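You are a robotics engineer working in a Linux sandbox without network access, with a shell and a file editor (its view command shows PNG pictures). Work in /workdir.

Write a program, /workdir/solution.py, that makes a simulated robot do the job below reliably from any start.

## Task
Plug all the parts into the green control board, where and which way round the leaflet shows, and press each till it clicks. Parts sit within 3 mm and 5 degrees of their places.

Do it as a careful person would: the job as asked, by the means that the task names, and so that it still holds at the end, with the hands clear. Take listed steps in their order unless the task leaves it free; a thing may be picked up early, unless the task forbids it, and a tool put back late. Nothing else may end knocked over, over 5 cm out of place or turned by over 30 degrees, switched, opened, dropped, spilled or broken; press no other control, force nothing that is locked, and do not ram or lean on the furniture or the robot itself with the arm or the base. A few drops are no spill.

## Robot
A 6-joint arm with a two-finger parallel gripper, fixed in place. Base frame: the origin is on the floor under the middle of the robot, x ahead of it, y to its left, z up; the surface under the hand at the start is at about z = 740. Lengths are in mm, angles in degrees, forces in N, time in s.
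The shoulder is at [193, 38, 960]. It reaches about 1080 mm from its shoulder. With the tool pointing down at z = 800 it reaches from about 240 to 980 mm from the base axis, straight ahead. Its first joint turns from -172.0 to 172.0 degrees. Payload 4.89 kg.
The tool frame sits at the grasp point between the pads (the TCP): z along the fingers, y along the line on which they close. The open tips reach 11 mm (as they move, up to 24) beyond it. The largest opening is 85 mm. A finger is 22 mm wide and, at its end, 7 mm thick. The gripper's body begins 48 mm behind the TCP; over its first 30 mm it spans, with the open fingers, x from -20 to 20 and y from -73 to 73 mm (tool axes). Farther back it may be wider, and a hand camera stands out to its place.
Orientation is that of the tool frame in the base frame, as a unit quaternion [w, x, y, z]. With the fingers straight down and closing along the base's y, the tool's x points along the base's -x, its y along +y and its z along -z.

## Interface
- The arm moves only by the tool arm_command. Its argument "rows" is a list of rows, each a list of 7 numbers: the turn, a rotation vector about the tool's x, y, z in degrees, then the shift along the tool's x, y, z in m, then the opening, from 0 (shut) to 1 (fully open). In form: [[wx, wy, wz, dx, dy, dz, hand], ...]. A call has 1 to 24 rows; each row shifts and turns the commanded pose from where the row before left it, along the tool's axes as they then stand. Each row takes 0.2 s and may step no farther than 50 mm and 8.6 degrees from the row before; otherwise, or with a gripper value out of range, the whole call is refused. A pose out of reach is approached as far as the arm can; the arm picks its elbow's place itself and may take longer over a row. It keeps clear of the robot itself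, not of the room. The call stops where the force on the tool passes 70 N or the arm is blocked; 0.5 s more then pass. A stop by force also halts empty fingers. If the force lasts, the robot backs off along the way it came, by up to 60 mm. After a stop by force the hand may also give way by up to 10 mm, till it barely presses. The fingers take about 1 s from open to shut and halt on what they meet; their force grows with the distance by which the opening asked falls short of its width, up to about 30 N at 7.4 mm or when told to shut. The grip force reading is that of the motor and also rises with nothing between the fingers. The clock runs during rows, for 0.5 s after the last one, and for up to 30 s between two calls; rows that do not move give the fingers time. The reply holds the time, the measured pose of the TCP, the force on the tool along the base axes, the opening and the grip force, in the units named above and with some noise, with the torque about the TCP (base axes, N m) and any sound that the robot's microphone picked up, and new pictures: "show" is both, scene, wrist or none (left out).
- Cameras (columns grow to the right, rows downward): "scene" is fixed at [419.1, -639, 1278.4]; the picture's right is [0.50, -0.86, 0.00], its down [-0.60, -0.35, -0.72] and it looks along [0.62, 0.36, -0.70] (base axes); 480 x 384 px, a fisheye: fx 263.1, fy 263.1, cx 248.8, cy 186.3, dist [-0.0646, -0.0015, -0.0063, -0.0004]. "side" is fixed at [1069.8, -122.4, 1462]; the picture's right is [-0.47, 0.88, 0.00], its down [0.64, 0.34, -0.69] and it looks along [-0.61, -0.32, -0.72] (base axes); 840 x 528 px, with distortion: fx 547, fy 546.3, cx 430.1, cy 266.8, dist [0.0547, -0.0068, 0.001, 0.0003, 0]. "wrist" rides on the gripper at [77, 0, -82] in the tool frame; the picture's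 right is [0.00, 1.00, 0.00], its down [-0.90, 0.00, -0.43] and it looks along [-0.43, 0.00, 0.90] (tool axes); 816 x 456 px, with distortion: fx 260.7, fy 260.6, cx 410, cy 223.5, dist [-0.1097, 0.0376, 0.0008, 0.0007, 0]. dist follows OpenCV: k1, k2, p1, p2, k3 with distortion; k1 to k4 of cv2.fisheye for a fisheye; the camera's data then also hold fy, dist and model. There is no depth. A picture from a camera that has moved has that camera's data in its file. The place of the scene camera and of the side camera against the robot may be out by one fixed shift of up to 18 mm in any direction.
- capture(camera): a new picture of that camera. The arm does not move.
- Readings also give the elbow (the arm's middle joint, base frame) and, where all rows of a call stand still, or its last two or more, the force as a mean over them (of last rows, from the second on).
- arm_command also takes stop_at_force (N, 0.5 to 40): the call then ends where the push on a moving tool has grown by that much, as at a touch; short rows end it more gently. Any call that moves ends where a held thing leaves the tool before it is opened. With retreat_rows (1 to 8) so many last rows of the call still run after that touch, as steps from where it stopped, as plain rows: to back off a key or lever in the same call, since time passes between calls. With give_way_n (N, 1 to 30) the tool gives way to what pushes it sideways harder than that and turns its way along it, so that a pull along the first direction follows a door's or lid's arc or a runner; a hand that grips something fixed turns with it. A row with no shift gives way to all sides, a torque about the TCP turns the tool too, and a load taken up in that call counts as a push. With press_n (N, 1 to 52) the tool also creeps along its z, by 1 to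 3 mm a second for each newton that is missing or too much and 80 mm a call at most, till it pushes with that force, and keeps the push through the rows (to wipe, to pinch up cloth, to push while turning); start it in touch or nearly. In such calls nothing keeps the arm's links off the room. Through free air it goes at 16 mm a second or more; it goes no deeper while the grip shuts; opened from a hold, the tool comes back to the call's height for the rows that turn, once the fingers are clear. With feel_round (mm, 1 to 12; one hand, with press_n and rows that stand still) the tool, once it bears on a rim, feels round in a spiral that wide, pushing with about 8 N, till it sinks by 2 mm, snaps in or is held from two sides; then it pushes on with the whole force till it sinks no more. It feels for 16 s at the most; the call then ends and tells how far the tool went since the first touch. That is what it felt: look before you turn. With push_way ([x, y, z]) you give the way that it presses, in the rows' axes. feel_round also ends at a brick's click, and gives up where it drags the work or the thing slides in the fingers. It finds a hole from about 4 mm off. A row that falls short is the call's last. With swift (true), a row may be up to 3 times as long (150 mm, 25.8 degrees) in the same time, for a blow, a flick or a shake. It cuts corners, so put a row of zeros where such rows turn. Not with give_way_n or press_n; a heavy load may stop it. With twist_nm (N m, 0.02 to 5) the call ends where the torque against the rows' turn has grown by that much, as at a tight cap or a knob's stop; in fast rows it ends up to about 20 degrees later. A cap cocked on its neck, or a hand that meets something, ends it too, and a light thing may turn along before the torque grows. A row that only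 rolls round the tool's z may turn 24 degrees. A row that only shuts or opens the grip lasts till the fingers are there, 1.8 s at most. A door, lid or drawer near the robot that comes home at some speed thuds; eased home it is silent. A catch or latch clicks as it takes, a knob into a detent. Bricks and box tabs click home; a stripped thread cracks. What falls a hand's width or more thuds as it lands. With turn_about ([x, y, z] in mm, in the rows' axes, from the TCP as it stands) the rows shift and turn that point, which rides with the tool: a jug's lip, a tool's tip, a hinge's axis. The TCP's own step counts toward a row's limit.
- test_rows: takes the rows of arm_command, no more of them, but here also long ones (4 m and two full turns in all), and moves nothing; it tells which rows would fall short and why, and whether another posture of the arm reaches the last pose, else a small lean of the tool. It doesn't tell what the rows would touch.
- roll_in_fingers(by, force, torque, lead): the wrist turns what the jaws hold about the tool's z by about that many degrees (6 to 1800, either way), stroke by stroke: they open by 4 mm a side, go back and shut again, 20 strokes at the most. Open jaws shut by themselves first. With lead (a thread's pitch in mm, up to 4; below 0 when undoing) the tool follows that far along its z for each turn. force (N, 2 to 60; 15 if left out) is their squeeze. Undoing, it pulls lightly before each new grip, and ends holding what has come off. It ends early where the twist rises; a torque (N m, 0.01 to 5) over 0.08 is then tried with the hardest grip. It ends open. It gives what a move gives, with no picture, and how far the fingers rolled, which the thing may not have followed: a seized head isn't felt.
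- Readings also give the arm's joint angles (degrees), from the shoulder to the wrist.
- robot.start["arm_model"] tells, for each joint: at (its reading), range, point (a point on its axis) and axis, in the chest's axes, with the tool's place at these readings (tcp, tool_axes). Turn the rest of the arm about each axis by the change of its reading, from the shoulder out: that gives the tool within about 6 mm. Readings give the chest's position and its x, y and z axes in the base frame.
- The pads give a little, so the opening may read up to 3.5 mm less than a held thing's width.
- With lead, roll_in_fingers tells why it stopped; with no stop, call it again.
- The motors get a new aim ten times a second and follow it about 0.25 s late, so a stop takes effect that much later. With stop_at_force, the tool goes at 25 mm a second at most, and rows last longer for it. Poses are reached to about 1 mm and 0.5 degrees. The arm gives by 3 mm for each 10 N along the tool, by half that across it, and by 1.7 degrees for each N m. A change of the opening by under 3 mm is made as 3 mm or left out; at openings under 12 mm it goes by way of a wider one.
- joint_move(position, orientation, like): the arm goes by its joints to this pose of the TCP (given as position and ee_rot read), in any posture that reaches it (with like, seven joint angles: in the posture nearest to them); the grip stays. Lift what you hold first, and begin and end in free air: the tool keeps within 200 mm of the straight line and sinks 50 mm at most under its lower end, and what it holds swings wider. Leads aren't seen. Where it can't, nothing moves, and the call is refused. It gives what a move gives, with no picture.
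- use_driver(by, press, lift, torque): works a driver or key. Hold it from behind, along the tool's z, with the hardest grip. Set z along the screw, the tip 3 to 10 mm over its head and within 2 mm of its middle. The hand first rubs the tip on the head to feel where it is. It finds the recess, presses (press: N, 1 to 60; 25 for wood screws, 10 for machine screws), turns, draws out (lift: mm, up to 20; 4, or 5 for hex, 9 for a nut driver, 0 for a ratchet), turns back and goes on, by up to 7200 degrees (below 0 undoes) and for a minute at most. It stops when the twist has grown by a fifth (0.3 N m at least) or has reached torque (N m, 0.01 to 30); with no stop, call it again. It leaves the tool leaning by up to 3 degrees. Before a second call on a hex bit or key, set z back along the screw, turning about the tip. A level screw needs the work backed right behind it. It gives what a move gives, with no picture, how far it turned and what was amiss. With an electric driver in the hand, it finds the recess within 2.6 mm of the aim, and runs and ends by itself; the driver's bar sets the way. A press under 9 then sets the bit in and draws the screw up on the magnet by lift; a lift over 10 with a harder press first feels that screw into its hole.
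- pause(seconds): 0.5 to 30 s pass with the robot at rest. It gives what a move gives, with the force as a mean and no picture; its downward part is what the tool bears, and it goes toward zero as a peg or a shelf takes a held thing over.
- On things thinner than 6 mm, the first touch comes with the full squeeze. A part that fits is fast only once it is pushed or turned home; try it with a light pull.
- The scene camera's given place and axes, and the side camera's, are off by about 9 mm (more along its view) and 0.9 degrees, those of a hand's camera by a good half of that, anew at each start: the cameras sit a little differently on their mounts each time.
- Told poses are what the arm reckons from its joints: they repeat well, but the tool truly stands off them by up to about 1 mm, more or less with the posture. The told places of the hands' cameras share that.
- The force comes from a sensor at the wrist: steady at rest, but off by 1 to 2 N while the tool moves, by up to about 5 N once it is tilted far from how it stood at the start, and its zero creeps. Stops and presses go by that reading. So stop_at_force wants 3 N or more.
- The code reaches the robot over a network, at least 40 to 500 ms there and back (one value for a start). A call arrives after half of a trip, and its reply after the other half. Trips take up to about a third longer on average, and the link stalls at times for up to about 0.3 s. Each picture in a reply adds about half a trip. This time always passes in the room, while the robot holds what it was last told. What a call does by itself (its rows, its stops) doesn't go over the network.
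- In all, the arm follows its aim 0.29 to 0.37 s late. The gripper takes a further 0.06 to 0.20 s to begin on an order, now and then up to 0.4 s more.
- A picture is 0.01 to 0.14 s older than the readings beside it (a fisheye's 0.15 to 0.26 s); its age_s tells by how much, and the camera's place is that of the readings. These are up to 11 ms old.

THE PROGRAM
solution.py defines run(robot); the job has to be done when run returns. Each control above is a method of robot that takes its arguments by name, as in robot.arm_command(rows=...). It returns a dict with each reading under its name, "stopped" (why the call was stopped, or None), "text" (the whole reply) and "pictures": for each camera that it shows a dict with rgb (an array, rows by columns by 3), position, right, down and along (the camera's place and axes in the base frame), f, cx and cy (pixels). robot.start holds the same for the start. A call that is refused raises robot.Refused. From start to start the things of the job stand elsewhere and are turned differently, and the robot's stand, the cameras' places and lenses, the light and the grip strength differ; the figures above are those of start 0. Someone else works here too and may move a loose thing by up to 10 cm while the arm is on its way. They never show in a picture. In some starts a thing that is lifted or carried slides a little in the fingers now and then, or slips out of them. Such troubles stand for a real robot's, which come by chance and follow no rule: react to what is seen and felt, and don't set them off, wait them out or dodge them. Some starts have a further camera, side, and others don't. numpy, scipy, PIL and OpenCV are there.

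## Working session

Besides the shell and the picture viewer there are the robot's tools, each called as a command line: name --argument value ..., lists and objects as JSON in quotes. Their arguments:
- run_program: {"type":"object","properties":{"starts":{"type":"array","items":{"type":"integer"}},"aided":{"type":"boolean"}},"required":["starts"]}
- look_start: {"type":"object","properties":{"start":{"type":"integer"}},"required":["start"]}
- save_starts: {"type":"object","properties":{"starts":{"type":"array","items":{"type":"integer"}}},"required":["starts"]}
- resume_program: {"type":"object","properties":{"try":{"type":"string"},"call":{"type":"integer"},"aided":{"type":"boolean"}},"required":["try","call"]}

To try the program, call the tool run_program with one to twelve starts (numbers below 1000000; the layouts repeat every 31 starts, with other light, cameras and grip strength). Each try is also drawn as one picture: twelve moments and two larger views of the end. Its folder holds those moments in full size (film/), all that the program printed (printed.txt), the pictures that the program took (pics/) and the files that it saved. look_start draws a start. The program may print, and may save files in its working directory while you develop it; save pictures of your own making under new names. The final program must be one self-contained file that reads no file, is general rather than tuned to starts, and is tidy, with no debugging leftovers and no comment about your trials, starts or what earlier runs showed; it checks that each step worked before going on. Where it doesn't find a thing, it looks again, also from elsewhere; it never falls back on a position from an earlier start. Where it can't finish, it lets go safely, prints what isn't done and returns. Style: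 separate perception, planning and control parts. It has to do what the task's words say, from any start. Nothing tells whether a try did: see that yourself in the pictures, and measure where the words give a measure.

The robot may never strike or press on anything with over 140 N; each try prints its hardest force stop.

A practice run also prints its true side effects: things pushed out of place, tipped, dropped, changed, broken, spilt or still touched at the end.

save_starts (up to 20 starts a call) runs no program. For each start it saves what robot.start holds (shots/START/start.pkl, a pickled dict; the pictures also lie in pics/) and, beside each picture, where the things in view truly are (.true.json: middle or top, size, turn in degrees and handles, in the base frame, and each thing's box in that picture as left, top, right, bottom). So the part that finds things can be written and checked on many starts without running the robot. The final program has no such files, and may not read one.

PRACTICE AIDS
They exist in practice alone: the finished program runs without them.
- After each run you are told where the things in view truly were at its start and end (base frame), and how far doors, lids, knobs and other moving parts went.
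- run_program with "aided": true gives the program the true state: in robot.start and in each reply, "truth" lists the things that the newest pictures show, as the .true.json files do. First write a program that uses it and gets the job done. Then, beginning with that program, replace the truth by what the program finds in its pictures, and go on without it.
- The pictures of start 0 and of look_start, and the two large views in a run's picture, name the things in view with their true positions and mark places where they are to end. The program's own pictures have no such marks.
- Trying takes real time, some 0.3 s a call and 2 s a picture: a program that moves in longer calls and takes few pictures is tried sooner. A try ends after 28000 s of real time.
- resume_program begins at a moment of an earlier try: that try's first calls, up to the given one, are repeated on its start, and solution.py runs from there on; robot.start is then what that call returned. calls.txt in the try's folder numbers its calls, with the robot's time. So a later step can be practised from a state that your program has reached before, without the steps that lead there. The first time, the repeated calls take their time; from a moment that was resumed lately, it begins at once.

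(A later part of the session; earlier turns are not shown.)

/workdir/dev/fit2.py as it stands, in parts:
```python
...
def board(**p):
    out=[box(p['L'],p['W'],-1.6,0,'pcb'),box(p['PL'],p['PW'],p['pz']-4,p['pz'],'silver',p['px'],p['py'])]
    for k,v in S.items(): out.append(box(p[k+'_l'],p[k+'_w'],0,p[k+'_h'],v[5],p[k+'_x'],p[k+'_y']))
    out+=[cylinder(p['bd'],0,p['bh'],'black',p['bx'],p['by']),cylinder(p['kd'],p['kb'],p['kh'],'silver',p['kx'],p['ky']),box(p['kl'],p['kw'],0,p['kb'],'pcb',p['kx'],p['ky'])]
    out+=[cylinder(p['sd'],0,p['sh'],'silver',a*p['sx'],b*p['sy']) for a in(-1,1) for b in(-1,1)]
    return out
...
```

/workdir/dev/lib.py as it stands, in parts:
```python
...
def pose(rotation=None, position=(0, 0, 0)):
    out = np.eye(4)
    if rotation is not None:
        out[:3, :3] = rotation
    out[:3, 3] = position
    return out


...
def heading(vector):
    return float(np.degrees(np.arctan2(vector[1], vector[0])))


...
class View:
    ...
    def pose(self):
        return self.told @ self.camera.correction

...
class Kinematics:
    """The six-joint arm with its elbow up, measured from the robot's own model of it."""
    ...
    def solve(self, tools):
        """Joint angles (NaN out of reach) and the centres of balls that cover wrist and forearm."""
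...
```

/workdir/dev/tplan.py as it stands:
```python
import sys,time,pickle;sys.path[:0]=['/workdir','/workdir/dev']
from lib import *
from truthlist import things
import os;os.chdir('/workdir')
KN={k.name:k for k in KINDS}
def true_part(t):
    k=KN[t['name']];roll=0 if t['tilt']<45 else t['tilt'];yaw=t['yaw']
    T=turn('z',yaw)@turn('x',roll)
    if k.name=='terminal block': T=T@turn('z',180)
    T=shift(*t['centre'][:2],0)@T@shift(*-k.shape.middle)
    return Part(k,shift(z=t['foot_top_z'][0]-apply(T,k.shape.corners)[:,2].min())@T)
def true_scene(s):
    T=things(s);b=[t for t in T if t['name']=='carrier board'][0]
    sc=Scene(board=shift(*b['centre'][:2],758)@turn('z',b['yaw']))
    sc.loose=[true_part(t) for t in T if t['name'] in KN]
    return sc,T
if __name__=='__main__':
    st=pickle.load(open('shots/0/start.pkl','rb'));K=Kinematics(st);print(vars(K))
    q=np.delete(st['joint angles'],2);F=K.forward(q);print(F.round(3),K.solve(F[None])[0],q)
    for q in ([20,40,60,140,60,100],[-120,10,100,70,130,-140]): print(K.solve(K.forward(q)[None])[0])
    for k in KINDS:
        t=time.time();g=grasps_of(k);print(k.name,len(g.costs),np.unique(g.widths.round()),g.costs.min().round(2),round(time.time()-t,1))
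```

View /workdir/pics/m.png

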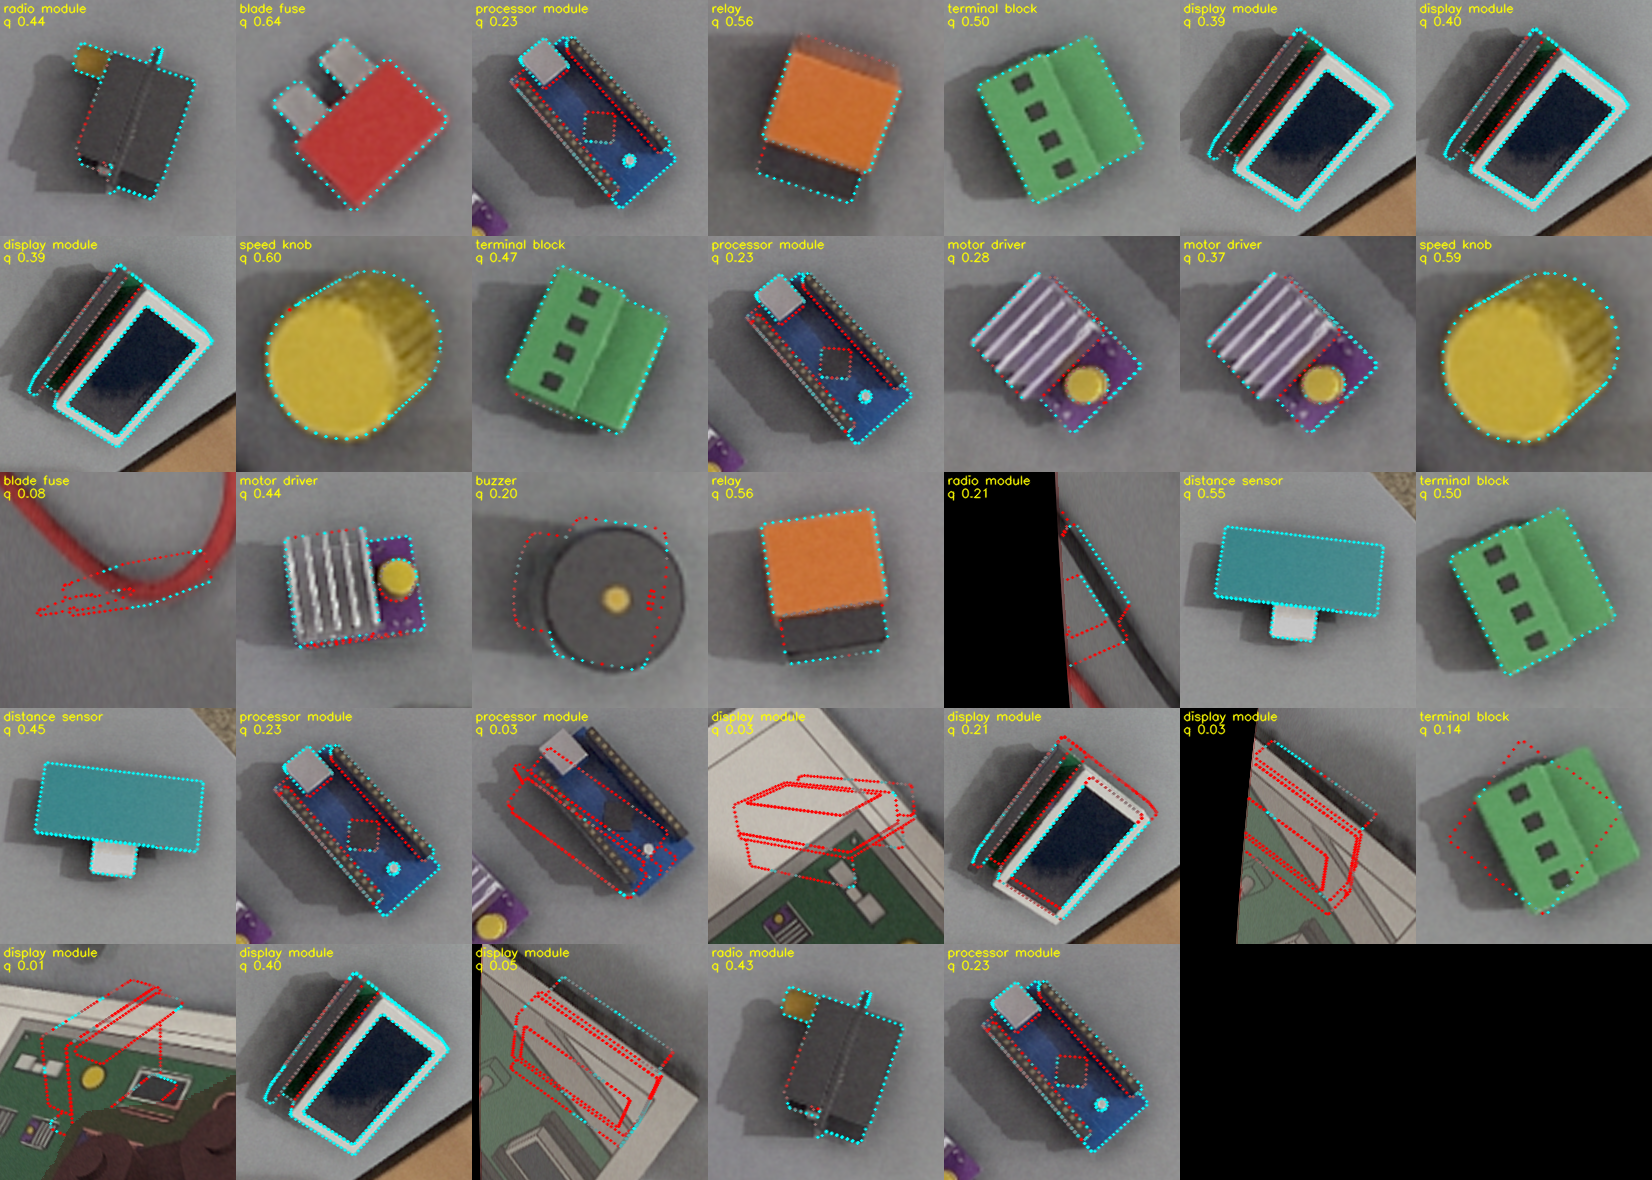

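```bash
cd /workdir && cat > dev/t6.py <<'E'
from dbg import *
st=pickle.load(open('shots/0/start.pkl','rb'));print(st['arm_model']['range']);K=Kinematics(st);print(vars(K))
for s in range(31):
    st=pickle.load(open(f'shots/{s}/start.pkl','rb'));w,x,y,z=st['ee_rot']
    T=pose(Rotation.from_quat([x,y,z,w]).as_matrix(),st['position'])
    sc,_=true_scene(s)
    print(s,np.round(st['position']),K.solve(T[None])[0][0].round(),np.round(np.delete(st['joint angles'],2)),sc.board[:2,3],round(heading(sc.board[:,0])))
print(st.keys());print(st['text'][:1500])
E
python3 dev/t6.py
```

```text
[[-170.0, 170.0], [-95.0, 112.0], [0.0, 0.0], [2.0, 164.0], [-66.0, 273.0], [-170.0, 170.0], [-175.0, 175.0]]
{'base': array([ 60.1,  -0.1, 959.9]), 'upper': np.float64(424.94885140662524), 'fore': np.float64(391.9725647030415), 'aside': np.float64(133.99360000000001), 'wrist': np.float64(99.97006980411686), 'tool': np.float64(242.05671), 'limits': array([[-166.,  166.],
       [ -91.,  108.],
       [  12.,  160.],
       [ -62.,  269.],
       [  22.,  158.],
       [-171.,  171.]])}
0 [ 305. -370. 1089.] [-74.  -9. 106.  97.  90. -74.] [-74.  -9. 106.  97.  90. -74.] [ 656. -517.] -173
1 [ 436. -369. 1060.] [-59.   3.  99. 102.  90. -59.] [-59.   4.  99. 102.  90. -59.] [ 600. -492.] -179
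2 [ 249.  481. 1071.] [ 54.   2.  99. 100.  90.  53.] [ 54.   2.  99. 100.  90.  53.] [605. 308.] -45
3 [ 356.  520. 1051.] [ 47.  14.  88. 102.  90.  47.] [ 47.  14.  88. 102.  90.  47.] [446. 640.] -90
4 [ 560.    5. 1041.] [-15.   0. 105. 105.  90. -15.] [-15.   0. 105. 105.  90. -15.] [ 590. -496.] -180
5 [ 142. -488. 1039.] [-96.  -0. 106. 105.  90. -96.] [-96.  -0. 106. 106.  90. -96.] [ 690. -534.] -179
6 [ 469. -105. 1020.] [-33. -10. 117. 107.  90. -33.] [-33. -10. 117. 107.  90. -33.] [ 488. -574.] 171
7 [ 434. -264. 1090.] [-52.  -7. 104.  97.  90. -52.] [-52.  -7. 104.  97.  90. -52.] [ 653. -491.] -179
8 [ 558.  -45. 1048.] [-21.   0. 104. 104.  90. -21.] [-21.   0. 104. 104.  90. -21.] [ 778. -482.] 176
9 [ 204. -408.  993.] [-89.  -7. 119. 112.  90. -89.] [-88.  -7. 119. 112.  90. -89.] [ 638. -498.] 177
10 [ 159.  500. 1061.] [ 64.   1. 101. 102.  90.  64.] [ 64.   1. 101. 102.  90.  64.] [464. 673.] -106
11 [  26. -484. 1033.] [-110.   -1.  108.  106.   90. -110.] [-110.   -1.  108.  106.   90. -110.] [ 740. -570.] 176
12 [ 461.  -44. 1045.] [-26. -14. 116. 103.  90. -26.] [-26. -14. 116. 103.  90. -26.] [ 627. -482.] -178
13 [ 313.  393. 1022.] [ 41.  -3. 111. 108.  90.  40.] [ 41.  -4. 111. 108.  90.  40.] [459. 665.] -79
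14 [ 570. -249. 1035.] [-40.  10.  95. 105.  90. -40.] [-40.  10.  95. 105.  90. -40.] [ 690. -596.] -180
15 [ 370. -328. 1015.] [-64.  -5. 114. 109.  90. -64.] [-64.  -6. 114. 109.  90. -64.] [ 760. -482.] 180
16 [ 569. -180. 1013.] [-34.   7. 102. 109.  90. -34.] [-34.   7. 102. 109.  90. -34.] [ 690. -496.] -180
17 [ 445. -262.  987.] [-51.  -2. 115. 113.  90. -51.] [-51.  -2. 115. 113.  90. -51.] [ 540. -593.] -177
18 [ 422. -321.  994.] [-58.   0. 112. 112.  90. -58.] [-58.   0. 112. 112.  90. -58.] [ 738. -503.] 174
19 [ 296. -516.  991.] [-79.  12. 100. 111.  90. -79.] [-79.  12. 100. 111.  90. -79.] [ 482. -545.] -178
20 [555.  78. 989.] [ -7.   3. 110. 113.  90.  -7.] [ -7.   3. 110. 113.  90.  -7.] [ 746. -110.] -90
21 [508. -58. 996.] [-25.  -4. 116. 112.  90. -25.] [-25.  -4. 116. 112.  90. -25.] [ 724. -480.] -179
22 [ -51.  547. 1028.] [ 88.   9.  97. 106.  90.  88.] [ 88.   9.  97. 106.  90.  88.] [446. 640.] -90
23 [ 374. -246.  987.] [-58. -12. 124. 112.  90. -58.] [-58. -12. 124. 112.  90. -58.] [ 752. -527.] -177
24 [ 269. -379.  992.] [-79.  -7. 119. 112.  90. -79.] [-79.  -7. 119. 112.  90. -79.] [ 634. -530.] 176
25 [ 604. -187. 1008.] [-32.  12.  97. 109.  90. -32.] [-32.  12.  97. 109.  90. -32.] [ 583. -492.] -177
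26 [ 414.  393. 1039.] [ 33.   4. 101. 105.  90.  33.] [ 33.   4. 101. 105.  90.  33.] [475. 589.] -89
27 [ 596.  136. 1038.] [  0.   8.  97. 105.  90.   0.] [  0.   8.  97. 105.  90.   0.] [ 772. -511.] -88
28 [ 545.  131. 1044.] [ -0.   1. 104. 105.  90.  -0.] [ -0.   1. 104. 105.  90.  -0.] [442. 629.] -95
29 [ 475. -130. 1055.] [-35.  -9. 112. 102.  90. -35.] [-35.  -9. 112. 102.  90. -35.] [ 640. -596.] -180
30 [ 329. -527. 1061.] [-76.  12.  88. 101.  90. -76.] [-76.  12.  88. 100.  90. -76.] [ 590. -596.] -180
dict_keys(['stopped', 'text', 'time_s', 'position', 'ee_rot', 'force', 'torque', 'grip_width', 'grip_force', 'joint angles', 'elbow', 'chest position', 'chest axes', 'pictures', 'arm_model'])
time_s: 0.0
position: [328.7, -526.9, 1061.4]
ee_rot: [0.0, 0.0, 1.0, 0.0]
force: [0.0, 0.0, 0.0]
torque: [0.0, 0.0, 0.0]
grip_width: 85.2
grip_force: 0.0
joint angles: [-76.1, 12.3, 0.0, 88.2, 100.5, 90.0, -76.1]
elbow: [89.1, -86.0, 1375.1]
chest position: [-0.0, -0.1, 960.1]
chest axes: [[1.0, 0.0, 0.0], [0.0, 1.0, 0.0], [0.0, 0.0, 1.0]]
```

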